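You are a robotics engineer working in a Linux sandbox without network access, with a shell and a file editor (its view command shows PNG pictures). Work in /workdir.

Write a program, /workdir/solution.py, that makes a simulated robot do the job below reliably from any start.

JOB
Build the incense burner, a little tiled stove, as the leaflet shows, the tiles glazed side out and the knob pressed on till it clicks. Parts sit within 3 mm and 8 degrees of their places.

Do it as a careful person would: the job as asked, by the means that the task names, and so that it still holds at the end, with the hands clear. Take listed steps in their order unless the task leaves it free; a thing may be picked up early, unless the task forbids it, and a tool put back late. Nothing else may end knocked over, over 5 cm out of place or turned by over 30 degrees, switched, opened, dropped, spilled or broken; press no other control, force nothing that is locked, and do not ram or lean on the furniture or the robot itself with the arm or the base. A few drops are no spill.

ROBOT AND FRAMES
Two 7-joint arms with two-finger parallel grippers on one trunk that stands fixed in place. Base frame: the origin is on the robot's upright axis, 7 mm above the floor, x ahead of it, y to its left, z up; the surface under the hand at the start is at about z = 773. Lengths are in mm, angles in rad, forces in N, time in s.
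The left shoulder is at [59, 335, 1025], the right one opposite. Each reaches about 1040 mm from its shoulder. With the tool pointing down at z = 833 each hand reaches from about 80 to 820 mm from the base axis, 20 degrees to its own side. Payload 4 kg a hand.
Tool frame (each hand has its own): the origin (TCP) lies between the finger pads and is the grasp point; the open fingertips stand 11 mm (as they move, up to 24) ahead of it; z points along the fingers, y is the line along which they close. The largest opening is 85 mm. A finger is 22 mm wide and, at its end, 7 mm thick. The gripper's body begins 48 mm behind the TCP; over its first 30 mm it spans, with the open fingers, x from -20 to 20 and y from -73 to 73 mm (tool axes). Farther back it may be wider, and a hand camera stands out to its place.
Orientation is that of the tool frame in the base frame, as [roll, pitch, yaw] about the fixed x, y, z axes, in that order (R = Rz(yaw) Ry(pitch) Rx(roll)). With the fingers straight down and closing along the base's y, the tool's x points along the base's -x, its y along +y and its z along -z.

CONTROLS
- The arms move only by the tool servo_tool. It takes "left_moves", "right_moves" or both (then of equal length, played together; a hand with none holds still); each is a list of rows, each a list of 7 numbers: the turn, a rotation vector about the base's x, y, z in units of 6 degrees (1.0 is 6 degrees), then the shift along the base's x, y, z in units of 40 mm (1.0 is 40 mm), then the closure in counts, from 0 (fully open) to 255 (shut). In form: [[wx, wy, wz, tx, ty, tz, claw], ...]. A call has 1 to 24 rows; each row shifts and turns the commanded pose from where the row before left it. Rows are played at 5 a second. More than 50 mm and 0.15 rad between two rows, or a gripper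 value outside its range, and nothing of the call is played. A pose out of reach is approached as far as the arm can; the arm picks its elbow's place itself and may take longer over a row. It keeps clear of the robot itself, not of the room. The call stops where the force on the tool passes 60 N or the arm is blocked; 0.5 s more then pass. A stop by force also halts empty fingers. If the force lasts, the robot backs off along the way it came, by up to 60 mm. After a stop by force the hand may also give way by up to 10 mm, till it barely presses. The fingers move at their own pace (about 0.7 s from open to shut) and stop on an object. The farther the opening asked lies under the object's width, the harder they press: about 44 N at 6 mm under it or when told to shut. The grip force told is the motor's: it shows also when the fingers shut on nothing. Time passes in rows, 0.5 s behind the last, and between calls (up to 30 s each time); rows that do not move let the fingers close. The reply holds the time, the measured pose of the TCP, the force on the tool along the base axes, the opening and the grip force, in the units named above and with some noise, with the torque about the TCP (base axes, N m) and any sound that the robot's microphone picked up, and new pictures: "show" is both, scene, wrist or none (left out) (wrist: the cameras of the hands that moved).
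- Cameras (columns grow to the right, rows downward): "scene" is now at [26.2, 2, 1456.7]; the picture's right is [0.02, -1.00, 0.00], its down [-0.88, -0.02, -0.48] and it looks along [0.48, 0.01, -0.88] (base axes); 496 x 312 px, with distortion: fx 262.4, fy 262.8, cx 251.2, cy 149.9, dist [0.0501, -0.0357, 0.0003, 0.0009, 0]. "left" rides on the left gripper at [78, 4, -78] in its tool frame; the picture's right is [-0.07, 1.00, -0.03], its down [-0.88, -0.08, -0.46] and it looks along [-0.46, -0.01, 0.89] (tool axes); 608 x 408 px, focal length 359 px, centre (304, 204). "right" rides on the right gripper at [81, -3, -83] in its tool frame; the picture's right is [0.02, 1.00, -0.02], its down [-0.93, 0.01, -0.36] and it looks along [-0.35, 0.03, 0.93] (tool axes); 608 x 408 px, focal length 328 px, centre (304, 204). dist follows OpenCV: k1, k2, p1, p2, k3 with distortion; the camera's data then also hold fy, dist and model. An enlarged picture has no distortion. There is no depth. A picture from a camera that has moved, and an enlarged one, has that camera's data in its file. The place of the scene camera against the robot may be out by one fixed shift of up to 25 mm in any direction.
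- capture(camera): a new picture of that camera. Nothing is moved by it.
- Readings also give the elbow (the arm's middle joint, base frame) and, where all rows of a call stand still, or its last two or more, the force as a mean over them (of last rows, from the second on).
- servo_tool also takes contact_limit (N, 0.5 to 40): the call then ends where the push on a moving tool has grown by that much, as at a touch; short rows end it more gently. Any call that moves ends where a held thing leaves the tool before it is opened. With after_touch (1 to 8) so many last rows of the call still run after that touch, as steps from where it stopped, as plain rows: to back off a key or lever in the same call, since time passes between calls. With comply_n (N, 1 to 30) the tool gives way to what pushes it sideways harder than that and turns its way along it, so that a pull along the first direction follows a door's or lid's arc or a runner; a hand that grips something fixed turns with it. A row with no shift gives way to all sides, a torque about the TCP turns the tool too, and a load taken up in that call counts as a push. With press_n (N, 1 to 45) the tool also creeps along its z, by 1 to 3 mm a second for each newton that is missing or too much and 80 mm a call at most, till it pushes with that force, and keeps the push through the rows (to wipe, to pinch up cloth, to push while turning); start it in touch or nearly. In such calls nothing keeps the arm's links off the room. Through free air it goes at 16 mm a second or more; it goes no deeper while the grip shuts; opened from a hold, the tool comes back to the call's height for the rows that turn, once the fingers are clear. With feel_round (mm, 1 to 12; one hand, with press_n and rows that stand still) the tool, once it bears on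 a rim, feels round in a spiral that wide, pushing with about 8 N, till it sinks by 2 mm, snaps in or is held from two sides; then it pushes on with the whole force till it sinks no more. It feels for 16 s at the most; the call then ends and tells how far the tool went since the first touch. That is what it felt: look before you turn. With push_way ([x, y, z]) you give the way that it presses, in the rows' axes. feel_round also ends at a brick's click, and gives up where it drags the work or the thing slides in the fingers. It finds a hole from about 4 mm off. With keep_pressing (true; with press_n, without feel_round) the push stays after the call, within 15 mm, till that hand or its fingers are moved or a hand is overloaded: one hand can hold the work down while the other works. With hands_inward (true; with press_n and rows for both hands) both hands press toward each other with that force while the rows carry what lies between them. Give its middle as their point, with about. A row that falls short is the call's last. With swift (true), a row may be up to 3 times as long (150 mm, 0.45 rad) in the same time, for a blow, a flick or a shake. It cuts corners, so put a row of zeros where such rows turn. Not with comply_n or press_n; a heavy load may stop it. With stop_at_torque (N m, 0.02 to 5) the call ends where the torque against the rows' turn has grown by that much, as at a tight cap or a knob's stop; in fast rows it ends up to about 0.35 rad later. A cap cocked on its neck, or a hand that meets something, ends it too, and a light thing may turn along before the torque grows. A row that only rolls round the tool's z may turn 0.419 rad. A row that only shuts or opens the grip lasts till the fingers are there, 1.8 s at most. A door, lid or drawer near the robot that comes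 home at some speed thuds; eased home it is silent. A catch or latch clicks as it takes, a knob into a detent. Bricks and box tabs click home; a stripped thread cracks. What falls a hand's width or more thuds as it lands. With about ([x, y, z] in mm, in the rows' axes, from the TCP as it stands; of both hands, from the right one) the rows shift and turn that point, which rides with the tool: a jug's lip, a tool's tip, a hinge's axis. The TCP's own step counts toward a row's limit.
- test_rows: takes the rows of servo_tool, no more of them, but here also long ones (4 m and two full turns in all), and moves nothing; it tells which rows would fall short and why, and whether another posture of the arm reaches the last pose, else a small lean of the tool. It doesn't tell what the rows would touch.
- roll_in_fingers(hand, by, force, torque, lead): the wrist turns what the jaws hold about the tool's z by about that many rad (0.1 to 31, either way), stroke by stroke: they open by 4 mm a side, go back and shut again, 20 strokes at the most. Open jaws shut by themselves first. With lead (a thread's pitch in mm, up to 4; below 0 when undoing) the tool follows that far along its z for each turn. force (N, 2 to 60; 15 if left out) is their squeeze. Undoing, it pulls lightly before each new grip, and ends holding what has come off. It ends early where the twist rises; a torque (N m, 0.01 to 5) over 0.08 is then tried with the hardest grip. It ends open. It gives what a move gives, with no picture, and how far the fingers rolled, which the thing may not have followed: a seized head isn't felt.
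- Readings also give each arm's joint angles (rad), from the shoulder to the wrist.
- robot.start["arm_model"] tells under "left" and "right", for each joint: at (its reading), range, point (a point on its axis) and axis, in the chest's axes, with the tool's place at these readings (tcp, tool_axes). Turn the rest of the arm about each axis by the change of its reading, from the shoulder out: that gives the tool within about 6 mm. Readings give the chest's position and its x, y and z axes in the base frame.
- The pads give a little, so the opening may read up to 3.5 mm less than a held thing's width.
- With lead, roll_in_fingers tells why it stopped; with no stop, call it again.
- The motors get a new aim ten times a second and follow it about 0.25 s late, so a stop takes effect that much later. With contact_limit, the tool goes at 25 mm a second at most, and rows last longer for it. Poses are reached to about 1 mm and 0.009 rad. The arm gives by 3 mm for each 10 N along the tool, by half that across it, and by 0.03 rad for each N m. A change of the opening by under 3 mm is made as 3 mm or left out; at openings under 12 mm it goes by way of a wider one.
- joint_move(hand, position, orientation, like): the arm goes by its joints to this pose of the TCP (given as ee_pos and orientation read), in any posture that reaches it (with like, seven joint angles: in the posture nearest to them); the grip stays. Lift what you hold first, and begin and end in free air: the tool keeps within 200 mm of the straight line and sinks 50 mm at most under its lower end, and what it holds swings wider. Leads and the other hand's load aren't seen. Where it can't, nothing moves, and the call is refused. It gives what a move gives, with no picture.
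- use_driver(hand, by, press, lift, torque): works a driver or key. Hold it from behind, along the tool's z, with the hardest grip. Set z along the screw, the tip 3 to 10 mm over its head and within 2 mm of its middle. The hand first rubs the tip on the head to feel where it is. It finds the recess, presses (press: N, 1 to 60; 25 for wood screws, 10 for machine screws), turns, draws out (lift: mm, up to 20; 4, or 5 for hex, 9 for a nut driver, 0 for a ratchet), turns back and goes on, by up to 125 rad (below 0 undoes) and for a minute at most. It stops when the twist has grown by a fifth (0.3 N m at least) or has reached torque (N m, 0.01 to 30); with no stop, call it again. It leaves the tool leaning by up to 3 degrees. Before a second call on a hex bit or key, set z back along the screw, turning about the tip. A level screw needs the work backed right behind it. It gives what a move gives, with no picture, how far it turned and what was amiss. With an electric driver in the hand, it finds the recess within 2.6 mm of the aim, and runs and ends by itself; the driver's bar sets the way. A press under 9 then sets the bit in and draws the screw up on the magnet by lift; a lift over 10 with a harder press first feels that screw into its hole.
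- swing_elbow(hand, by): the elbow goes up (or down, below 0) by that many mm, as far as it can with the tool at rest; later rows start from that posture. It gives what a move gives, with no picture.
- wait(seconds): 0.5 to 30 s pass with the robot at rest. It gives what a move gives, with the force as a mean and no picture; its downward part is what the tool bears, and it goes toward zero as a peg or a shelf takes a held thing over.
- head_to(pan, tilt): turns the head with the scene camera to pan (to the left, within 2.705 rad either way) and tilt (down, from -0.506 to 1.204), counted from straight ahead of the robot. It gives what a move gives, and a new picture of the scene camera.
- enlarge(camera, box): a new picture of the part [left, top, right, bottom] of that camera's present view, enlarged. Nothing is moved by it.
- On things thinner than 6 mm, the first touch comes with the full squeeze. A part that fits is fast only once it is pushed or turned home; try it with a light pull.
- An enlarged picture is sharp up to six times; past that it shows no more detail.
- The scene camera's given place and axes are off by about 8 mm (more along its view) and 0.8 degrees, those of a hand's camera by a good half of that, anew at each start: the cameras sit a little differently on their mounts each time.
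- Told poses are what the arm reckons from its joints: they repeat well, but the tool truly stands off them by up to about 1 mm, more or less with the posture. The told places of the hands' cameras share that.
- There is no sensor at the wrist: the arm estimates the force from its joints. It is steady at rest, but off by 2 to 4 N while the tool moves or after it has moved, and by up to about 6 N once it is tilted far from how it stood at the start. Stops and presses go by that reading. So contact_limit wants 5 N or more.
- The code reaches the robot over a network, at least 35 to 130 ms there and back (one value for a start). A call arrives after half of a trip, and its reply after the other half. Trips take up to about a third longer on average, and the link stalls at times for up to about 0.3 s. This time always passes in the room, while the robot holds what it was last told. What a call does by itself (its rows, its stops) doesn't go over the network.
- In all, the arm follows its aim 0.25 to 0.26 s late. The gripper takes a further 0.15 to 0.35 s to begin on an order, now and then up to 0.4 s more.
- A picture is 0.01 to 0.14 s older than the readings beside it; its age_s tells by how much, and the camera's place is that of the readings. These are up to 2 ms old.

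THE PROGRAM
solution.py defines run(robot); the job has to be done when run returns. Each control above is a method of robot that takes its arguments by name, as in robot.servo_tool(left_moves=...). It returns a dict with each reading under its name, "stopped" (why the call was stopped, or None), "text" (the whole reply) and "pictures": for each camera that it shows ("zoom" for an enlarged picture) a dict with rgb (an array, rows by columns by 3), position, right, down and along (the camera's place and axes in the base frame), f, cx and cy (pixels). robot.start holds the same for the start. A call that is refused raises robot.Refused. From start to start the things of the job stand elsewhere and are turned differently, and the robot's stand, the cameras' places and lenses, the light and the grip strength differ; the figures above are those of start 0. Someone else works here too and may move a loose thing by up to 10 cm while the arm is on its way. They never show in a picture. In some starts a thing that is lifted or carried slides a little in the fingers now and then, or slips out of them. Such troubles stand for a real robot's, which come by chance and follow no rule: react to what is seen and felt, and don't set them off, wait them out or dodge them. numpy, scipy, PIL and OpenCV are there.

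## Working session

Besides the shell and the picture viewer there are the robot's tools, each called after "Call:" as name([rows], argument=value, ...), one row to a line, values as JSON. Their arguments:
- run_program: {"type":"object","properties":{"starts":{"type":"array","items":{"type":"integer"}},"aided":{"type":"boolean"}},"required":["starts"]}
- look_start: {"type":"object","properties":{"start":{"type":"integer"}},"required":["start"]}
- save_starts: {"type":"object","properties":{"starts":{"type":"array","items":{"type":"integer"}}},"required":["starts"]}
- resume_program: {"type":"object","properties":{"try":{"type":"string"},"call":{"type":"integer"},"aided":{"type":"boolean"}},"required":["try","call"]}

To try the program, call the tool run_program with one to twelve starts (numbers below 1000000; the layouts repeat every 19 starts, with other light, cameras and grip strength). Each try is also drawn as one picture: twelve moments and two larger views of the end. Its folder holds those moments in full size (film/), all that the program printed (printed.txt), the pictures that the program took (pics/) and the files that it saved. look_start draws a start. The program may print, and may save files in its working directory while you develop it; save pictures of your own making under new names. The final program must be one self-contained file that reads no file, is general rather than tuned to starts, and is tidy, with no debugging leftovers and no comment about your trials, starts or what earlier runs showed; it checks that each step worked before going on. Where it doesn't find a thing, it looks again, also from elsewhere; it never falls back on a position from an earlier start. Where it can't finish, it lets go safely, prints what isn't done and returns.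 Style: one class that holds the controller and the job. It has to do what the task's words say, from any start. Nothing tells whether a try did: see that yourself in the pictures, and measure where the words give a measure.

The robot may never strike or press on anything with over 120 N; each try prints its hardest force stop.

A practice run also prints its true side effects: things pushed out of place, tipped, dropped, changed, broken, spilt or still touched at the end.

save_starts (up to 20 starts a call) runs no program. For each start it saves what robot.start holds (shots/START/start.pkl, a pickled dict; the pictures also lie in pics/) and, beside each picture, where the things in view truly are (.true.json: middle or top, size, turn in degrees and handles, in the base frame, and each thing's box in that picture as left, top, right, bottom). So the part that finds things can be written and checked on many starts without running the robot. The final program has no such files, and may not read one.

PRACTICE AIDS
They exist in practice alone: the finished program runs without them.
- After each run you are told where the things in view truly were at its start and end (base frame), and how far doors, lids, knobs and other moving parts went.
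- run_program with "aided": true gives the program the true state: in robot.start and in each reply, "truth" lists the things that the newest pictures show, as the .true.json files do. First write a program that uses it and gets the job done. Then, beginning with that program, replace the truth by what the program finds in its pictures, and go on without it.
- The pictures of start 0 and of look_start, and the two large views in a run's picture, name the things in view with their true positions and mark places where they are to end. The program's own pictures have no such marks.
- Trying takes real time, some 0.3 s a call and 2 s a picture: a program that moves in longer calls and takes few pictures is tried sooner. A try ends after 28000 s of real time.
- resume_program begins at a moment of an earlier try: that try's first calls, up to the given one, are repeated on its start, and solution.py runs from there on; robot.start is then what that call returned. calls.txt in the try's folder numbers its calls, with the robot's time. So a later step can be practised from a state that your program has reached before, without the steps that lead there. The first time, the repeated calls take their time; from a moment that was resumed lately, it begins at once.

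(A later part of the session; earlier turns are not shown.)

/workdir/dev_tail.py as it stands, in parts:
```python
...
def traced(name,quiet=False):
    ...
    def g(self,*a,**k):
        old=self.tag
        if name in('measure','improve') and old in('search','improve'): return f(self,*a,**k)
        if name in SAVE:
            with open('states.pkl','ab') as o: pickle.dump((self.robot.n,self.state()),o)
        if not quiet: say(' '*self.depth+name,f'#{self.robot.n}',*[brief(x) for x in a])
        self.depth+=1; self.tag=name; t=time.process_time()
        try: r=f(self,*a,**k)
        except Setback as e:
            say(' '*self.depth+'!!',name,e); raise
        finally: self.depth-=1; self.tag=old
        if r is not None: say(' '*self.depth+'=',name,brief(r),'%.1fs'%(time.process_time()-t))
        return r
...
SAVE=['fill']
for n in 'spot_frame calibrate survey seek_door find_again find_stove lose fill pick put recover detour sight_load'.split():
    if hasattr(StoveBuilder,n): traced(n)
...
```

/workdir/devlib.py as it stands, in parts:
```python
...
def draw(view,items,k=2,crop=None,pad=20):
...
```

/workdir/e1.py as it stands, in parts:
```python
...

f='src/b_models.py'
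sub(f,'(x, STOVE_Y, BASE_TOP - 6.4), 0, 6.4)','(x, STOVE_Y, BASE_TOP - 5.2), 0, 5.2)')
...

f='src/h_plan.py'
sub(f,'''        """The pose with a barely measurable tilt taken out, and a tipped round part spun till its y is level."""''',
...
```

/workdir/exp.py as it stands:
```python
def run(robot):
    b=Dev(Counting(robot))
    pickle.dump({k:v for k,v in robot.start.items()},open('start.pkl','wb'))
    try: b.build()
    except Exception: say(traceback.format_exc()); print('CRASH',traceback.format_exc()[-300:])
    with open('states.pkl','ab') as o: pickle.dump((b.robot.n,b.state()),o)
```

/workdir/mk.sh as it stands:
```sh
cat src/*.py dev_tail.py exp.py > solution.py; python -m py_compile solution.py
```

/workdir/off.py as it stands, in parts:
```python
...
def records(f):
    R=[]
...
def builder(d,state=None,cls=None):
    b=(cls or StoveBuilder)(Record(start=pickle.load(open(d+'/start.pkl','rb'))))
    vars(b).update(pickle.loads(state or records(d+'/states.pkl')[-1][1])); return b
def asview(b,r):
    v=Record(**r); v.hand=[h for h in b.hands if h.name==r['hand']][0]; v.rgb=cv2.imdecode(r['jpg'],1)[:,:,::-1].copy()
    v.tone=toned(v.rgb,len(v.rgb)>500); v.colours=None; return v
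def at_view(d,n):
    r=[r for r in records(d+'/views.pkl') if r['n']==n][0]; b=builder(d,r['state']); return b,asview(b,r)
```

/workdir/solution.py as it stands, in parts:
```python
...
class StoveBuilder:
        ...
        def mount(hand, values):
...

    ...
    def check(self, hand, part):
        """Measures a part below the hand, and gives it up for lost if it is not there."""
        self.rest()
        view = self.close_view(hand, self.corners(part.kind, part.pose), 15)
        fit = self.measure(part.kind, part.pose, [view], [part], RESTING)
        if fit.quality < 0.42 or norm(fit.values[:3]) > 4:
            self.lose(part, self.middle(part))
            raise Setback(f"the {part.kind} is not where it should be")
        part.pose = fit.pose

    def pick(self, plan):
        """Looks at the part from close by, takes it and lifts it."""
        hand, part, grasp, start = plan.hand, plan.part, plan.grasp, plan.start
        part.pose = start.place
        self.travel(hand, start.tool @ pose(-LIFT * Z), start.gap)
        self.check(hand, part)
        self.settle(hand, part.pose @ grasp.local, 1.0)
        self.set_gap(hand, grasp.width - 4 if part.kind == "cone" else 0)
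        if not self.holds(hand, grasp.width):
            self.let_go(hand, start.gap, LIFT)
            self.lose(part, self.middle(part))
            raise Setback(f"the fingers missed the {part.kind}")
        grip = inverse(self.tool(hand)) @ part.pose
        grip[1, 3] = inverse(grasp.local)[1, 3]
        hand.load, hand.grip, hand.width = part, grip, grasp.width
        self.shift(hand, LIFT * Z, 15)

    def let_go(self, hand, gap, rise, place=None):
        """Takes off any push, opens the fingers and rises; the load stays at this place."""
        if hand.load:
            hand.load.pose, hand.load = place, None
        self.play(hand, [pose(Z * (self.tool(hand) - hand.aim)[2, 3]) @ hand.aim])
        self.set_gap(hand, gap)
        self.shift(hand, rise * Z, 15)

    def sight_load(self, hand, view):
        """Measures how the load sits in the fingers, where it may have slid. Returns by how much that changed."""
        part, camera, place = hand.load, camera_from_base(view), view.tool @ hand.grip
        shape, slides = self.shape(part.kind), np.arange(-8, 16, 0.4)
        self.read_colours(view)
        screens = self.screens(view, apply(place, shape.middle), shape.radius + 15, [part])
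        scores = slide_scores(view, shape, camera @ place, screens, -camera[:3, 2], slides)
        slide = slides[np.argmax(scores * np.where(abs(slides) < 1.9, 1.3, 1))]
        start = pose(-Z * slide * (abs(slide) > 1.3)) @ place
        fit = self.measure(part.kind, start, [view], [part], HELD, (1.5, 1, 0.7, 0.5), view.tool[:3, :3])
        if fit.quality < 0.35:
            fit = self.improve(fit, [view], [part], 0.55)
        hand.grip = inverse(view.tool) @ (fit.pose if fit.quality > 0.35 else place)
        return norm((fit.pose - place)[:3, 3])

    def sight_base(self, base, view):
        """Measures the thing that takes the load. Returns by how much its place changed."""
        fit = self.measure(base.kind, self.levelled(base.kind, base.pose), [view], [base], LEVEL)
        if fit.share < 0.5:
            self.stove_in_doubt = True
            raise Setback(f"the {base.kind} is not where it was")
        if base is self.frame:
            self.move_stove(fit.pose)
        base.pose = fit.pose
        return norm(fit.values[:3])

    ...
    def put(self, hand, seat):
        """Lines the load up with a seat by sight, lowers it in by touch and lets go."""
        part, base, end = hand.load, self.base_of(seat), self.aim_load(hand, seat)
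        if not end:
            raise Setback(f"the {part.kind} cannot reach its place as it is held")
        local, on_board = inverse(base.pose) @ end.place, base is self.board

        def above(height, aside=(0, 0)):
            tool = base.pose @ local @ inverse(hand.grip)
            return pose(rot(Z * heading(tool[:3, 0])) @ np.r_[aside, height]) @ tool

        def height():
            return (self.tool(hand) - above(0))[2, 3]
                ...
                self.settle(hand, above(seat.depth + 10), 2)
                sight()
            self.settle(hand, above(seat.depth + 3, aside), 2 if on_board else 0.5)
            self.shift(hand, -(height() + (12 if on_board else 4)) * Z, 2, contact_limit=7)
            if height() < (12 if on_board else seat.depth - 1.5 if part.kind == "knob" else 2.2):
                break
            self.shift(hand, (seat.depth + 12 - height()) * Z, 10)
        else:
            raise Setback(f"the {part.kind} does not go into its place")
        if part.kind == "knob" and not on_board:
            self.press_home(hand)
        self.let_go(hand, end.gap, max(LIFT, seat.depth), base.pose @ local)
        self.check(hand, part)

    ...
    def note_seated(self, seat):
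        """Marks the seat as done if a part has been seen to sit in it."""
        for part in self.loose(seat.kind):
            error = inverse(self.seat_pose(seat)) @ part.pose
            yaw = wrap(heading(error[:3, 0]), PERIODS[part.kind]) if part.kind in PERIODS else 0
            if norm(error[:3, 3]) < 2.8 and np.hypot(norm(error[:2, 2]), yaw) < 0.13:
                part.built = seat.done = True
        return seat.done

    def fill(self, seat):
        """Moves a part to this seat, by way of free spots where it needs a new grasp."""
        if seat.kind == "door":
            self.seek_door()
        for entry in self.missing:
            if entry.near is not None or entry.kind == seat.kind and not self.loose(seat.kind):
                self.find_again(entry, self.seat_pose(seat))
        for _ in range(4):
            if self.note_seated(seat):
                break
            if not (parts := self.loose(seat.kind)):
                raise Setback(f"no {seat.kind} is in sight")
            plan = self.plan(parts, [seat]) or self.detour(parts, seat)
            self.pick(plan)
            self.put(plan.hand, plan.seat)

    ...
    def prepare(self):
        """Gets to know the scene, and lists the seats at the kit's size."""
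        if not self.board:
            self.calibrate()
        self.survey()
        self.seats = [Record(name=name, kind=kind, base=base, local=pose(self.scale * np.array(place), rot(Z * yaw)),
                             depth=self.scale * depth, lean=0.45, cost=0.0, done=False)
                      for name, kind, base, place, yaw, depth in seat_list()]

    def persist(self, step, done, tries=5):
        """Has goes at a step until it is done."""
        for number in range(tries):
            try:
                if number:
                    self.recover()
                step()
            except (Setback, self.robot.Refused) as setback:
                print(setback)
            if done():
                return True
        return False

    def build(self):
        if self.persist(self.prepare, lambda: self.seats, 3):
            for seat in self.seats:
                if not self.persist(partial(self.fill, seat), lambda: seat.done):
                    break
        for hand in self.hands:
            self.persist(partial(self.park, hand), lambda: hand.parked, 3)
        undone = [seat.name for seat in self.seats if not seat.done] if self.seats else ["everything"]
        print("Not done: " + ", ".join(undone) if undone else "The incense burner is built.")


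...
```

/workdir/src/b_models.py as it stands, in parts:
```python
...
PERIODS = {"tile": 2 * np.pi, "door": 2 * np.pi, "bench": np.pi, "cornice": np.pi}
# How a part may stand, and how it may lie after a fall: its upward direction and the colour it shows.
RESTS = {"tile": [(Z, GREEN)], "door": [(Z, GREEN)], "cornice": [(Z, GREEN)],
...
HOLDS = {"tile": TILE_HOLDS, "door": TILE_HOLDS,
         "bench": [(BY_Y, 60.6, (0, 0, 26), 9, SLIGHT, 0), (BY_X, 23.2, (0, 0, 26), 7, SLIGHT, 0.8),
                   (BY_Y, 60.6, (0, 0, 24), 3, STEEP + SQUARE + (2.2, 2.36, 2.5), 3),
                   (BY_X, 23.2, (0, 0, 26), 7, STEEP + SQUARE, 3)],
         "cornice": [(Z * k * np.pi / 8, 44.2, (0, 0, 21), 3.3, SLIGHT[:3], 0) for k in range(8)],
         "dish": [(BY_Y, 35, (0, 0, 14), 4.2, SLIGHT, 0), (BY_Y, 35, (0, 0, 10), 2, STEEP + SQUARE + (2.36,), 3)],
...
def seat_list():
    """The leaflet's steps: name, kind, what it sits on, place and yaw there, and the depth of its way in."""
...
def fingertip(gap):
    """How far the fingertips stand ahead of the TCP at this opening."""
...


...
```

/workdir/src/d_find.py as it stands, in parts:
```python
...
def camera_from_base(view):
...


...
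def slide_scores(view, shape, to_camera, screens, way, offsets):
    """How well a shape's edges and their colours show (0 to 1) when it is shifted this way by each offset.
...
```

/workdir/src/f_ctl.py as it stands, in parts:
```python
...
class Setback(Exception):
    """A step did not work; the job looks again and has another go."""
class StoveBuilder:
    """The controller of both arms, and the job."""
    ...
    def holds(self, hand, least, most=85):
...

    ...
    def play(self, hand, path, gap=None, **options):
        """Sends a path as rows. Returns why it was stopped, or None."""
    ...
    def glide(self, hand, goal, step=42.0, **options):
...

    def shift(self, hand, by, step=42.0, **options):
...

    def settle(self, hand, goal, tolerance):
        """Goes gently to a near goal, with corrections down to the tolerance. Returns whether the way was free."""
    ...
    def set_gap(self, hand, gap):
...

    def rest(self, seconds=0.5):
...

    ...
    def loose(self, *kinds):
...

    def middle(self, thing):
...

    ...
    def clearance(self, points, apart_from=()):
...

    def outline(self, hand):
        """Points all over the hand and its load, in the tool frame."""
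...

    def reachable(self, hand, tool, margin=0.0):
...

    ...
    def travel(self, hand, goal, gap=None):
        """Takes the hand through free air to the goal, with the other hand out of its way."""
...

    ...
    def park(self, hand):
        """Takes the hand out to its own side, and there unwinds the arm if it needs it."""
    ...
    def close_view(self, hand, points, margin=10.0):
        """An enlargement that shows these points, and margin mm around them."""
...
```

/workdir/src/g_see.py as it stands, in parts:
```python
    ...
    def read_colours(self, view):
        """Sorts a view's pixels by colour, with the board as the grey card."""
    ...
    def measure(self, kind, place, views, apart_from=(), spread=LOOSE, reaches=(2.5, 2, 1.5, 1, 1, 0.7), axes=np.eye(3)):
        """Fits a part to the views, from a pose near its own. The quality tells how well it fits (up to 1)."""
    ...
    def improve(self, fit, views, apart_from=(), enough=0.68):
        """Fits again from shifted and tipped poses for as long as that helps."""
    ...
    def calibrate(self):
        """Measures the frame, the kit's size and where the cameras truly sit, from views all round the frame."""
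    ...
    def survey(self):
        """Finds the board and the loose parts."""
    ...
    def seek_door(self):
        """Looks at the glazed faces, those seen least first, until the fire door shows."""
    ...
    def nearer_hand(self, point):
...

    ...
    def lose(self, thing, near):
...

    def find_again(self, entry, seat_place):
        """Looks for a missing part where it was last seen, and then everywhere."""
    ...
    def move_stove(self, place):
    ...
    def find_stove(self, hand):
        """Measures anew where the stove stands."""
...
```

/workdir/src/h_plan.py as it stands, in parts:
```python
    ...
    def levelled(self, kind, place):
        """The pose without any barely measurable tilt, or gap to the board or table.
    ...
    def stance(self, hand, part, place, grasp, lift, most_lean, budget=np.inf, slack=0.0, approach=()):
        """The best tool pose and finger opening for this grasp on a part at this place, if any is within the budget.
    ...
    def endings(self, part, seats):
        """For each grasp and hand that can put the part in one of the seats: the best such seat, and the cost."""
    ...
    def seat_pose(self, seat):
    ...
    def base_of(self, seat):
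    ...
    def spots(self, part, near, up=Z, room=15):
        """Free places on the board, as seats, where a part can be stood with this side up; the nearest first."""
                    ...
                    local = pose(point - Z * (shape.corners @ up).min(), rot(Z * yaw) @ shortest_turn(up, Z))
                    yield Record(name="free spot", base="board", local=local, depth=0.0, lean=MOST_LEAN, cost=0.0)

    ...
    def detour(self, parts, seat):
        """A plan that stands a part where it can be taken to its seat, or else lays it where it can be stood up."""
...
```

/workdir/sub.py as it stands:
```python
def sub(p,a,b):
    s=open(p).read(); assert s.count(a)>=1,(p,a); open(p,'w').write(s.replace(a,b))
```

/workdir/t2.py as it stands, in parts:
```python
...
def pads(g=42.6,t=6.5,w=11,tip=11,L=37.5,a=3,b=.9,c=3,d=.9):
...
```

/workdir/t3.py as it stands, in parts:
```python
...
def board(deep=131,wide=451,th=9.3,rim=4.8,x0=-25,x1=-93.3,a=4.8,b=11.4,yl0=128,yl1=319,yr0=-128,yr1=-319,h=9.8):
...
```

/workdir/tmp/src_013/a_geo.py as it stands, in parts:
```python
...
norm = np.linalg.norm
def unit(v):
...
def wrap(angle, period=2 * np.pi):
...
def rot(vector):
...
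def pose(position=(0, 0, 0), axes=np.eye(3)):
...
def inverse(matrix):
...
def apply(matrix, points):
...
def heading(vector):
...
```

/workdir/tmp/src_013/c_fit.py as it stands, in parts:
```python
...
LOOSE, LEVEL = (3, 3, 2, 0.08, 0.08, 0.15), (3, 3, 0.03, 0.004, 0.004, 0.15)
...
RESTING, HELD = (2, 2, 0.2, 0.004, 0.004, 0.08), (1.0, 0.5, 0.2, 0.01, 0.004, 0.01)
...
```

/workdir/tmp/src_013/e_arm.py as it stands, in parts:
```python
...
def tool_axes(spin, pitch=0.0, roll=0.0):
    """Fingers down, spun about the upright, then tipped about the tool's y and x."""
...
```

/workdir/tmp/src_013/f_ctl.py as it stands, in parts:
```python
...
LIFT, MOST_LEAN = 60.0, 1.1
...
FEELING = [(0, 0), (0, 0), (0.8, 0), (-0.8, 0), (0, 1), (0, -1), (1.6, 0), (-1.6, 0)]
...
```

```bash
cd /workdir; cat > src/i_job.py <<'E'

    # ------------------------------------------------------------ taking a part and putting it down

    def corners(self, kind, place):
        return apply(place, self.shape(kind).corners)

    def best_shift(self, part, place, view, way, least, most):
        """How far a part has to be shifted this way to suit the view best; small shifts are preferred."""
        shape, camera, shifts = self.shape(part.kind), camera_from_base(view), np.arange(least, most, 0.4)
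        self.read_colours(view)
        screens = self.screens(view, apply(place, shape.middle), shape.radius + most, [part])
        scores = slide_scores(view, shape, camera @ place, screens, camera[:3, :3] @ way, shifts)
        return shifts[np.argmax(scores * np.where(abs(shifts) < 1.9, 1.3, 1))]

    def check(self, hand, part):
        """Measures a part below the hand, and gives it up for lost if it is not there."""
        self.rest()
        view = self.close_view(hand, self.corners(part.kind, part.pose), 15)
        across = unit(view.tool[:3, 1] * (1, 1, 0))
        along = np.cross(across, Z)
        fits = [self.measure(part.kind, pose(k * across) @ part.pose, [view], [part], RESTING) for k in (0, -2, 2)]
        place = max(fits, key=lambda fit: fit.quality).pose
        place = pose(along * self.best_shift(part, place, view, along, -4, 4.1)) @ place
        fit = self.measure(part.kind, place, [view], [part], RESTING, (1, 0.7, 0.7, 0.5))
        if fit.quality < 0.42 or norm((fit.pose - part.pose)[:3, 3]) > 5:
            self.lose(part, self.middle(part))
            raise Setback(f"the {part.kind} is not where it should be")
        part.pose = fit.pose

    def pick(self, plan):
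        """Looks at the part from close by, takes it and lifts it."""
        hand, part, grasp, start = plan.hand, plan.part, plan.grasp, plan.start
        part.pose = start.place
        self.travel(hand, start.tool @ pose(-LIFT * Z), start.gap)
        self.check(hand, part)
        goal = part.pose @ grasp.local @ pose(-hand.pads)
        if self.settle(hand, goal, 1.0):
            self.set_gap(hand, grasp.width - 4 if part.kind == "cone" else 0)
        if not self.holds(hand, grasp.width - 4.5, grasp.width + 3):
            self.failed_grasps.append(goal)
            self.let_go(hand, start.gap, LIFT)
            self.lose(part, self.middle(part))
            raise Setback(f"the fingers did not get the {part.kind}")
        grip = inverse(self.tool(hand)) @ part.pose
        grip[1, 3] = inverse(grasp.local)[1, 3] + hand.pads[1]
        hand.load, hand.grip, hand.width = part, grip, grasp.width
        self.shift(hand, LIFT * Z, 15)

    def let_go(self, hand, gap, rise, place=None):
        """Takes off any push, opens the fingers and rises; the load stays at this place."""
        if hand.load:
            hand.load.pose, hand.load = place, None
        self.play(hand, [pose(Z * (self.tool(hand) - hand.aim)[2, 3]) @ hand.aim])
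        self.set_gap(hand, gap)
        self.shift(hand, rise * Z, 15)

    def correct_height(self, hand, by):
        """Takes the load to hang this much higher, on the same line of sight from the camera."""
        sight = apply(hand.grip, self.shape(hand.load.kind).middle) - hand.mount[:3, 3]
        hand.grip = pose(sight * by / min(self.tool(hand)[2, :3] @ sight, -norm(sight) / 2)) @ hand.grip

    def sight_load(self, hand, view):
        """Measures how the load sits in the fingers, where it may have slid. Returns by how much that changed."""
        part, before = hand.load, view.tool @ hand.grip
        slide = self.best_shift(part, before, view, -Z, -8, 16)
        start = pose(-Z * slide * (abs(slide) > 1.3)) @ before
        fit = self.measure(part.kind, start, [view], [part], HELD, (1.5, 1, 0.7, 0.5), view.tool[:3, :3])
        if fit.quality < 0.35:
            fit = self.improve(fit, [view], [part], 0.55)
        if fit.quality >= 0.35:
            hand.grip, sunk = inverse(view.tool) @ fit.pose, (before - fit.pose)[2, 3]
            if abs(sunk) < 2.7:
                self.correct_height(hand, sunk)
        return norm((view.tool @ hand.grip - before)[:3, 3])

    def sight_base(self, base, view):
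        """Measures the thing that takes the load. Returns by how much its place changed."""
        fit = self.measure(base.kind, self.levelled(base.kind, base.pose), [view], [base], LEVEL)
        if fit.share < 0.5:
            self.stove_in_doubt = True
            raise Setback(f"the {base.kind} is not where it was")
        if base is self.frame:
            self.move_stove(fit.pose)
        base.pose = fit.pose
        return norm(fit.values[:3])

    def aim_load(self, hand, seat, budget=np.inf):
        grasp = Record(local=inverse(hand.grip), width=hand.width)
        return self.stance(hand, hand.load, self.seat_pose(seat), grasp, seat.depth + 20, seat.lean + 0.1, budget, slack=1.5)

    def put(self, hand, seat):
        """Lines the load up with a seat by sight, lowers it in by touch and lets go."""
        part, base, end = hand.load, self.base_of(seat), self.aim_load(hand, seat)
        if not end:
            raise Setback(f"the {part.kind} cannot reach its place as it is held")
        local, on_board = inverse(base.pose) @ end.place, base is self.board

        def above(height, aside=(0, 0)):
            tool = base.pose @ local @ inverse(hand.grip)
            return pose(rot(Z * heading(tool[:3, 0])) @ np.r_[aside, height]) @ tool

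        def height():
            return (self.tool(hand) - above(0))[2, 3]

        def sight():
            self.rest()
            tools = self.tool(hand), above(seat.depth - 5)
            view = self.close_view(hand, np.vstack([self.corners(part.kind, tool @ hand.grip) for tool in tools]), 25)
            return (0 if on_board else self.sight_base(base, view)) + self.sight_load(hand, view)

        # The cornice would hide the frame, so it is held aside for the look.
        lookout = next(((x, 0) for x in (-60, -40, -20) if seat.name == "cornice"
                        and self.reachable(hand, above(seat.depth + 22, (x, 0)))), (0, 0))
        self.travel(hand, above(seat.depth + 22, lookout))
        self.clicked = False
        for number, aside in enumerate(FEELING):
            if sight() > 2.5:
                self.settle(hand, above(seat.depth + 12, lookout), 2)
                sight()
            if self.settle(hand, above(seat.depth + 4, aside), 2 if on_board else 0.5):
                self.shift(hand, -(height() + 10) * Z, 2, contact_limit=7)
            seated = height() < seat.enough
            if seated and (abs(height()) < 1.3 or number or seat.name not in LOOSE_FITTING):
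                break
            if abs(error := (not seated) * (seat.depth - 0.4) - height()) < 12:
                self.correct_height(hand, error)
            self.shift(hand, (seat.depth + 12 - height()) * Z, 10)
            self.glide(hand, above(seat.depth + 12, lookout), 15)
        else:
            raise Setback(f"the {part.kind} does not go into its place")
        if seat.name == "knob":
            self.press_home(hand)
        self.let_go(hand, end.gap, max(LIFT, seat.depth), base.pose @ local)
        self.check(hand, part)

    def press_home(self, hand):
        """Presses down, harder and harder, until the knob clicks."""
        for force in (14, 24, 34, 44):
            if not self.clicked:
                self.play(hand, [hand.aim] * 10, press_n=force, push_way=[0, 0, -1])

    def set_down(self, hand):
        """Puts the load on a free spot, upright if the hand can turn it so."""
        part, tool = hand.load, self.tool(hand)
        for up in Z, max(SIDES, key=lambda side: side @ (tool @ hand.grip)[2, :3]):
            for spot in islice(self.spots(part, tool[:3, 3], up), 60):
                if self.aim_load(hand, spot, 14):
                    return self.put(hand, spot)
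        raise Setback(f"there is no room to put down the {part.kind}")

    # ------------------------------------------------------------ the job

    def note_seated(self, seat):
        """Marks the seat as done if a part has been seen to sit in it."""
        for part in self.loose(seat.kind):
            error = inverse(self.seat_pose(seat)) @ part.pose
            yaw = wrap(heading(error[:3, 0]), PERIODS[part.kind]) if part.kind in PERIODS else 0
            if norm(error[:3, 3]) < 2.8 and np.hypot(norm(error[:2, 2]), yaw) < 0.13:
                part.built = seat.done = True
        return seat.done

    def fill(self, seat):
        """Moves a part to this seat, by way of free spots where it needs a new grasp."""
        if seat.kind == "door":
            self.seek_door()
        for entry in self.missing:
            if entry.near is not None or entry.kind == seat.kind and not self.loose(seat.kind):
                self.find_again(entry, self.seat_pose(seat))
        for _ in range(5):
            if self.note_seated(seat):
                break
            if not (parts := self.loose(seat.kind)):
                raise Setback(f"no {seat.kind} is in sight")
            plan = self.plan(parts, self.endings(parts[0], [seat]), budget=25) or self.detour(parts, seat)
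            self.pick(plan)
            self.put(plan.hand, plan.seat)

    def press_knob(self):
        """Presses the knob home with the fingertips, if it has not clicked while it was held."""
        if not self.clicked:
            top = apply(self.seat_pose(self.seats[-1]), self.shape("knob").high * Z)
            hand = self.nearer_hand(top)
            self.travel(hand, pose(top + (fingertip(0) + 25) * Z, tool_axes(1.3 * hand.side)), 0)
            self.shift(hand, -30 * Z, 2, contact_limit=7)
            self.press_home(hand)
            self.let_go(hand, 0, LIFT)

    def recover(self):
        """After a setback: lifts the hands clear, finds the stove if need be, and puts down any load."""
        self.rest()
        for hand in self.hands:
            for _ in range(5):
                if self.clearance(apply(self.tool(hand), self.outline(hand)), [hand.load]) < 15:
                    self.shift(hand, 30 * Z, 15)
        if self.stove_in_doubt:
            self.find_stove(min(self.hands, key=lambda hand: hand.parked))
        for hand in self.hands:
            if hand.load:
                self.set_down(hand)

    def prepare(self):
        """Gets to know the scene, and lists the seats at the kit's size."""
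        if not self.board:
            self.calibrate()
        self.survey()
        self.seats = [Record(name=name, kind=kind, base=base, local=pose(self.scale * np.array(place), rot(Z * yaw)),
                             depth=self.scale * depth, enough=5.5 if kind == "knob" else min(3.2, depth / 3),
                             lean=0.45, cost=0.0, done=False)
                      for name, kind, base, place, yaw, depth in seat_list()]

    def withdraw(self, hand):
        """Takes a hand out of the way; anything that it still holds is first lowered onto what lies beneath."""
        if hand.load:
            self.shift(hand, (self.board.pose - hand.aim)[2, 3] * Z, 5, contact_limit=7)
            self.let_go(hand, hand.width + 10, LIFT, self.tool(hand) @ hand.grip)
        self.park(hand)

    def attempt(self, step):
        try:
            step()
        except (Setback, ValueError, self.robot.Refused) as setback:
            print(setback)

    def persist(self, step, done, tries):
        """Has goes at a step until it is done."""
        for _ in range(tries):
            if not any(hand.load for hand in self.hands):
                self.attempt(step)
            if done():
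                return True
            self.attempt(self.recover)
        return False

    def build(self):
        if (self.persist(self.prepare, lambda: self.seats, 3)
                and all(self.persist(partial(self.fill, seat), lambda: seat.done, 9) for seat in self.seats)):
            self.seats[-1].done = self.persist(self.press_knob, lambda: self.clicked, 2)
        for hand, _ in product(self.hands, range(3)):
            if not hand.parked or hand.load:
                self.attempt(partial(self.withdraw, hand))
        undone = [seat.name for seat in self.seats if not seat.done] if self.seats else ["everything"]
        print("Not done: " + ", ".join(undone) if undone else "The incense burner is built.")


def run(robot):
    StoveBuilder(robot).build()
E
cat > e2.py <<'E'
from sub import sub
sub('src/h_plan.py','local=local, depth=0.0, lean=MOST_LEAN','local=local, depth=0.0, enough=12, lean=MOST_LEAN')
sub('src/b_models.py','# How a part may stand,','''# The parts that have play in their seats.
LOOSE_FITTING = ("cornice", "dish", "cone", "dome")
# How a part may stand,''')
sub('off.py',"records(d+'/states.pkl')[-1][1])); return b","""records(d+'/states.pkl')[-1][1]))
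    for h in b.hands:
        if not hasattr(h,'pads'): h.pads=np.zeros(3)
    for s in b.seats:
        if not hasattr(s,'enough'): s.enough=3
    return b""")
E
python e2.py
cat > t27.py <<'E'
from off import *
np.set_printoptions(precision=1,suppress=True,linewidth=200)
def br(p): return None if p is None else f"{p.hand.name} {p.part.kind}@{p.part.pose[:3,3]} z{p.part.pose[:3,2]} -> {p.seat.name} z{p.seat.local[:3,2]} cost {p.cost:.1f} (start {p.start.cost:.1f} grasp {p.grasp.cost:.1f}) w{p.grasp.width:.1f} gap{p.start.gap} lean {np.degrees(np.arccos(-p.start.tool[2,2])):.0f}"
if __name__=='__main__':
  for s in sys.argv[1:]:
    d=f'runs/013_start{s}'
    for n,st in records(d+'/states.pkl'):
        b=builder(d,st)
        seat=[x for x in b.seats if not x.done]
        if seat and seat[0].kind=='knob': break
    seat=seat[0]
    for k in range(4):
        t=time.time(); parts=b.loose('knob')
        try: p=b.plan(parts,b.endings(parts[0],[seat]),budget=25) or b.detour(parts,seat)
        except Setback as e: print(s,e); break
        print(s,n,br(p),'%.0fs'%(time.time()-t),flush=True)
        if p.seat is seat: break
        p.part.pose=b.seat_pose(p.seat)
E
(python t27.py 0 1 2 3 > tmp/o1 2>&1 & python t27.py 4 5 6 8 > tmp/o2 2>&1; wait); cat tmp/o1 tmp/o2
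```

```text
0 578 right knob@[ 528.  -423.8  788.8] z[0. 1. 0.] -> free spot z[0. 0. 1.] cost 9.3 (start 2.1 grasp 3.8) w15.6 gap28 lean 38 18s
0 578 right knob@[ 525.6 -209.8  781.4] z[0. 0. 1.] -> knob z[0. 0. 1.] cost 0.5 (start 0.4 grasp 0.0) w15.6 gap28 lean 0 0s
1 463 left knob@[ 510.1 -125.4  801.1] z[-0.7 -0.7  0. ] -> free spot z[0. 0. 1.] cost 13.4 (start 7.3 grasp 3.3) w15.8 gap21 lean 38 34s
1 463 left knob@[593.3 -73.9 793. ] z[ 0. -0.  1.] -> knob z[0. 0. 1.] cost 0.4 (start 0.3 grasp 0.0) w15.8 gap28 lean 0 0s
2 425 right knob@[ 633.  -278.6  778.3] z[-0.9  0.5  0. ] -> free spot z[-1.  0.  0.] cost 13.2 (start 0.7 grasp 3.3) w16.1 gap28 lean 0 41s
2 425 left knob@[ 499.6 -151.4  786.4] z[-1.  -0.1  0. ] -> free spot z[0. 0. 1.] cost 8.8 (start 1.7 grasp 2.8) w15.9 gap28 lean 30 22s
2 425 left knob@[ 502.  -179.3  778.3] z[ 0. -0.  1.] -> knob z[0. 0. 1.] cost 0.4 (start 0.3 grasp 0.0) w15.9 gap28 lean 0 0s
3 504 right knob@[ 490.6 -342.7  798.1] z[-0.7  0.7 -0. ] -> free spot z[0. 0. 1.] cost 9.7 (start 1.3 grasp 3.3) w15.7 gap28 lean 30 17s
3 504 left knob@[ 459.7 -138.1  789.8] z[-0. -0.  1.] -> knob z[0. 0. 1.] cost 0.4 (start 0.4 grasp 0.0) w15.7 gap28 lean 0 0s
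4 451 right knob@[509.5  16.1 799.8] z[-1.  -0.1  0. ] -> free spot z[0. 0. 1.] cost 9.8 (start 3.0 grasp 3.8) w15.3 gap27 lean 38 24s
4 451 left knob@[545.3   8.1 792.2] z[0. 0. 1.] -> knob z[0. 0. 1.] cost 0.5 (start 0.4 grasp 0.0) w15.3 gap27 lean 0 0s
5 608 right knob@[ 629.3 -369.3  784.8] z[-0.6 -0.8  0. ] -> free spot z[-1.  0.  0.] cost 19.5 (start 0.5 grasp 9.1) w22.8 gap35 lean 0 39s
5 608 left knob@[ 595.  -239.5  790.7] z[-1.   0.1  0. ] -> free spot z[0. 0. 1.] cost 8.8 (start 2.0 grasp 3.8) w15.1 gap27 lean 38 20s
5 608 left knob@[578.9 -97.6 783. ] z[0. 0. 1.] -> knob z[0. 0. 1.] cost 0.5 (start 0.4 grasp 0.0) w15.1 gap27 lean 0 0s
6 458 right knob@[ 439.2 -228.1  786.9] z[-0.  1.  0.] -> free spot z[-1.  0.  0.] cost 12.8 (start 0.4 grasp 3.3) w16.2 gap28 lean 0 44s
6 458 left knob@[ 458.7 -127.8  787.6] z[-1.   0.1  0. ] -> free spot z[0. 0. 1.] cost 8.4 (start 1.7 grasp 3.8) w16.0 gap28 lean 38 20s
6 458 right knob@[ 458.7 -127.8  779.6] z[ 0. -0.  1.] -> knob z[0. 0. 1.] cost 0.4 (start 0.3 grasp 0.0) w16.0 gap28 lean 0 0s
8 434 right knob@[ 332.3 -120.9  802.4] z[-0.4 -0.9  0. ] -> free spot z[-0. -1.  0.] cost 18.2 (start 2.9 grasp 5.3) w20.5 gap28 lean 15 38s
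8 434 right knob@[418.4  -8.1 802. ] z[ 0.1 -1.   0. ] -> free spot z[0. 0. 1.] cost 9.5 (start 2.1 grasp 3.8) w15.2 gap27 lean 38 21s
8 434 left knob@[416.4  19.8 794.3] z[0. 0. 1.] -> knob z[0. 0. 1.] cost 0.5 (start 0.4 grasp 0.0) w15.2 gap27 lean 0 0s
```

```bash
cd /workdir; cat > t28.py <<'E'
from off import *
np.set_printoptions(precision=1,suppress=True,linewidth=200)
rng=np.random.default_rng(0)
for s in sys.argv[1:]:
    d=f'runs/013_start{s}'; out=[]
    L=open(d+'/log.txt').read().split('\n')
    import re
    for r in records(d+'/views.pkl'):
        if r['tag']!='pick': continue
        b=builder(d,r['state']); v=asview(b,r); hand=v.hand
        b.rest=lambda *a:None; b.close_view=lambda *a:v; b.lose=lambda *a:None
        tip=apply(v.tool,(0,0,75))
        part=min([t for t in b.things if t.kind in HOLDS],key=lambda t:norm(b.middle(t)-tip))
        P=part.pose.copy(); res=[]
        for k in range(4):
            part.pose=pose(np.r_[rng.uniform(-2.5,2.5,2),0]*(k>0))@P
            try: b.check(hand,part); res.append(v.tool[:3,:2].T@(part.pose-P)[:3,3])
            except Setback: res.append([np.nan]*2)
        res=np.array(res)
        if not np.ptp(res,axis=0).max()<0.7: out.append(f"{r['n']}{part.kind}:{res.round(1).tolist()}")
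        else: out.append(f"{part.kind[:3]}{res[0]}")
    print(s,*out,flush=True)
E
(python t28.py 0 1 2 3 > tmp/o1 2>&1 & python t28.py 4 5 6 8 > tmp/o2 2>&1; wait); cat tmp/o1 tmp/o2 | sed -E 's/\[ +/[/g; s/ +/ /g'
```

```text
0 ben[0.9 0.9] ben[-0.8 -0.5] doo[0.2 0.6] til[1.5 1.7] til[0. -0.1] 47tile:[[3.6, 0.3], [3.3, 0.7], [nan, nan], [3.4, 0.8]] til[0.7 -0.8] til[0.1 -0.6] til[-0.6 0.2] til[0.8 0.5] til[1.1 0.8] 74tile:[[2.9, 0.7], [-0.3, 0.1], [2.9, 0.8], [0.1, 0.0]] til[0.4 -1.1] til[0.8 -0.7] til[0.1 1.2] cor[-0.5 -0.3] dis[-0.6 0.2] con[-0.9 -0. ] dom[0.5 1. ] kno[1.3 2.1] kno[1.2 2.1]
1 ben[0.1 0.2] ben[0.4 -0.1] doo[0.9 0.2] til[0.3 0.4] til[-0.1 0.5] til[0.8 -0.2] til[1.5 -0.1] til[0.6 0.5] til[-0.1 0.2] til[0.4 0.4] til[0.3 -1. ] til[0.1 -0.2] til[0.2 -0.1] til[-0.4 0.1] cor[0.3 0.1] dis[0. 0.1] con[0.1 0.7] dom[0. 0.2] kno[-0.3 1. ] kno[-1.1 0.4]
2 ben[-0.1 0.1] ben[-0.7 0.1] doo[0.3 -0.6] til[-0.1 0.4] til[0.3 -0.3] til[-0.1 -0.5] til[0. -0.4] til[-0.8 -0.1] til[-0.1 0.1] til[-0.7 0.4] til[-0.1 0.3] til[-0.1 -0.1] til[-0. -0.4] til[0.1 0.3] cor[-0.2 0.1] dis[-0.3 0.1] con[-0.4 0.1] dom[-0.2 0.5] kno[0.8 -0.8] kno[-0.1 -0.2] kno[-0.7 -0.3]
3 ben[-0.2 -0.2] ben[1.5 0.2] ben[-0.3 0.1] doo[0.3 -0.3] til[-0.6 1.5] til[0.1 1.1] til[-0.1 -0.7] til[0. 0.2] til[-0.3 0.8] til[0.1 0.2] til[0.4 0.4] til[0.2 1.4] til[-0.2 1. ] til[0.2 -0.3] til[-0.1 1.1] cor[0. 1.] dis[-0.1 0.4] con[-0.2 -0.1] dom[-0.5 -0.7] kno[0.3 -0.9] kno[-0.4 -0.1]
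4 ben[-0.3 0.2] ben[-1. 0.7] 28door:[[-0.2, 1.1], [-0.1, 0.2], [-0.0, 0.2], [-0.2, 1.1]] til[-0.3 0.4] til[-0.4 0.2] til[0.1 -0.7] til[0.1 -0.6] til[-0.1 0.9] til[-0.1 0.2] til[1.6 0.7] til[-0. 0.4] til[0.5 0. ] til[0.6 0.1] til[0.8 -0.2] cor[-0.2 0. ] dis[-0.1 -0.1] con[-0.4 0.2] 77dome:[[-1.5, -0.3], [-1.4, -0.3], [-1.5, -0.3], [-0.7, -0.3]] kno[-0.7 -1.2] kno[-0.9 0. ]
5 ben[0.6 0.6] ben[1.1 1.5] ben[0.4 -0.4] ben[-0.3 1.3] ben[0.4 -0. ] doo[-0. 0.] til[1.5 0.7] til[0.3 -0. ] til[-0.8 0.1] til[-0.2 0. ] til[-0.6 0. ] til[-0.5 0.3] til[-0.5 0.5] til[0.4 -0.5] til[-0.5 -0.1] til[0.2 -0.5] til[1.5 -0. ] cor[-0.3 -0.3] dis[0.5 -0.2] con[-0.5 0. ] dom[0.4 0.7] kno[2.2 -0.7] kno[-0.3 2.1] kno[-0.7 -0.4] kno[-0.6 -0.9] kno[-1.3 0.1]
6 ben[0.3 0.3] ben[-0.3 -0.5] ben[-0.1 0.6] doo[-0.5 -0.5] til[0.8 -0.9] til[0.9 -0.4] til[1.5 -0.6] til[0.7 -0.3] til[0.4 -0.1] til[0.8 -1.1] til[0.5 0.2] til[1. 0.5] til[0.3 0. ] til[0.9 0.2] til[0.4 -0.5] cor[-0.4 -1. ] dis[-0.4 -1. ] con[0.1 -0.5] dom[-0.4 0.2] 79knob:[[nan, nan], [nan, nan], [nan, nan], [nan, nan]] 83knob:[[nan, nan], [nan, nan], [nan, nan], [nan, nan]]
8 ben[-1. 0.3] ben[-0.1 -0.2] doo[0.2 -0.4] til[0. -0.3] til[0.2 0.4] til[-0. -0.2] til[1.2 -0.2] til[0.2 -0.2] til[0.1 0.5] til[-0.1 -0.2] til[0.8 0.5] til[-0.1 -0.4] til[-0.1 0.6] til[-0. -0.4] cor[0.2 -0.2] dis[0.6 0.3] con[-0.1 0.5] dom[-0.5 0.9] kno[-0.8 -0.1] kno[0.3 0.2] kno[0.1 -0.1] kno[0.3 0.1] kno[-0.2 0.2] kno[0. 0.] kno[0.2 0.1] kno[0.1 -0.1] kno[0. 0.] kno[0.1 0.3] kno[-0. 0.1] kno[0.2 0. ] kno[0. -0.1] kno[-0.2 -0.3] kno[0.3 0.1] kno[-0.1 -0.8] kno[0. 0.3] kno[0. 0.] kno[0. -0.1]
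```

```bash
cd /workdir; cat > t29.py <<'E'
from off import *
np.set_printoptions(precision=2,suppress=True,linewidth=200)
d='runs/013_start0'; ims=[]
for n in (47,74):
    b,v=at_view(d,n); tip=apply(v.tool,(0,0,75))
    part=min([t for t in b.things if t.kind in HOLDS],key=lambda t:norm(b.middle(t)-tip))
    P=b.measure('tile',part.pose,[v],[part],RESTING).pose
    along=unit(v.tool[:3,0]*(1,1,0)); sh=b.shape('tile'); cam=camera_from_base(v); sc=b.screens(v,b.middle(part),40,[part])
    print(along@(P-part.pose)[:3,3],slide_scores(v,sh,cam@P,sc,cam[:3,:3]@along,np.arange(-4,4.1,.4)))
    ims.append(draw(v,[(sh,cam@P,sc)],1))
cv2.imwrite('tmp/a.png',np.hstack(ims)[:,:,::-1])
E
python t29.py; grep -n "def draw" -A12 devlib.py
```

```text
0.6382368787820878 [0.04 0.05 0.05 0.06 0.05 0.05 0.04 0.05 0.07 0.09 0.1  0.08 0.08 0.08 0.08 0.1  0.23 0.24 0.27 0.14 0.08]
2.173788916851689 [0.05 0.05 0.05 0.06 0.08 0.1  0.09 0.09 0.07 0.06 0.1  0.15 0.16 0.17 0.13 0.09 0.07 0.07 0.07 0.07 0.07]
43:def draw(view,items,k=2,crop=None,pad=20):
44-    im=cv2.resize(view.rgb[:,:,::-1],None,fx=k,fy=k,interpolation=cv2.INTER_CUBIC); W=[]
45-    for shape,T,screens in items:
46-        i=visible_edges(view,shape,T,screens)
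47-        if len(i)==0: continue
48-        w,a=edge_pixels(view,shape,T,i); W.append(w)
49-        for p in (w+.5)*k-.5: cv2.circle(im,(int(p[0]*8),int(p[1]*8)),5,(255,0,255),-1,cv2.LINE_AA,3)
50-    if crop and W:
51-        W=np.vstack(W)*k; lo=np.maximum(W.min(0)-pad,0).astype(int); hi=(W.max(0)+pad).astype(int)
52-        im=im[lo[1]:hi[1],lo[0]:hi[0]]
53-        if crop>1:
54-            f=crop/max(im.shape[:2]); im=cv2.resize(im,None,fx=f,fy=f,interpolation=cv2.INTER_AREA if f<1 else cv2.INTER_CUBIC)
55-    return im.copy()
```

View /workdir/tmp/a.png

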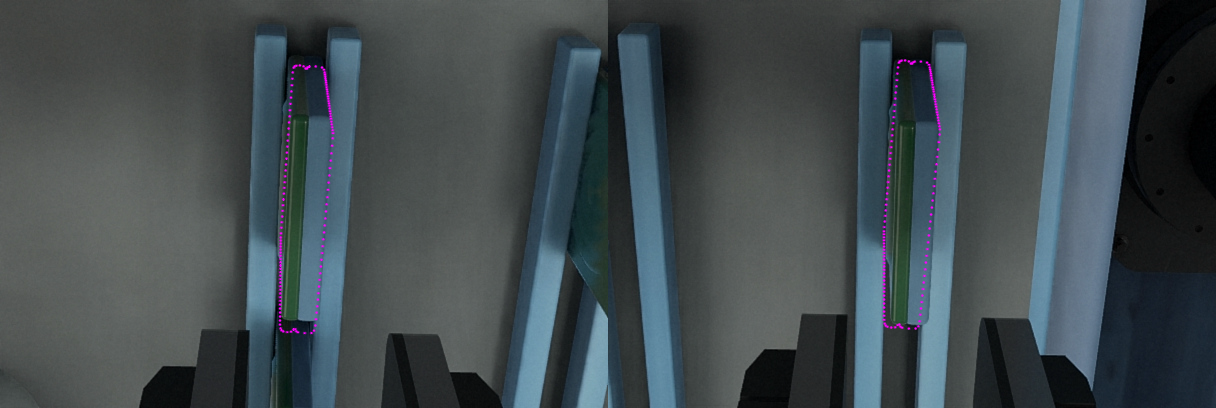

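```bash
cd /workdir; sed -i 's/along, -4, 4.1))/along, -4.8, 5))/; s/norm((fit.pose - part.pose)\[:3, 3\]) > 5:/norm((fit.pose - part.pose)[:3, 3]) > 6:/' src/i_job.py; sed -i "s/recover detour sight_load'/recover detour sight_load correct_height set_down press_knob'/" dev_tail.py; python - <<'E'
from sub import sub
sub('dev_tail.py',"        if name in('measure','improve') and old in('search','improve'): return f(self,*a,**k)","        if name in('measure','improve') and old in('search','improve') or name=='correct_height' and old=='sight_load': return f(self,*a,**k)")
E
sh mk.sh
```

```text
(no output)
```

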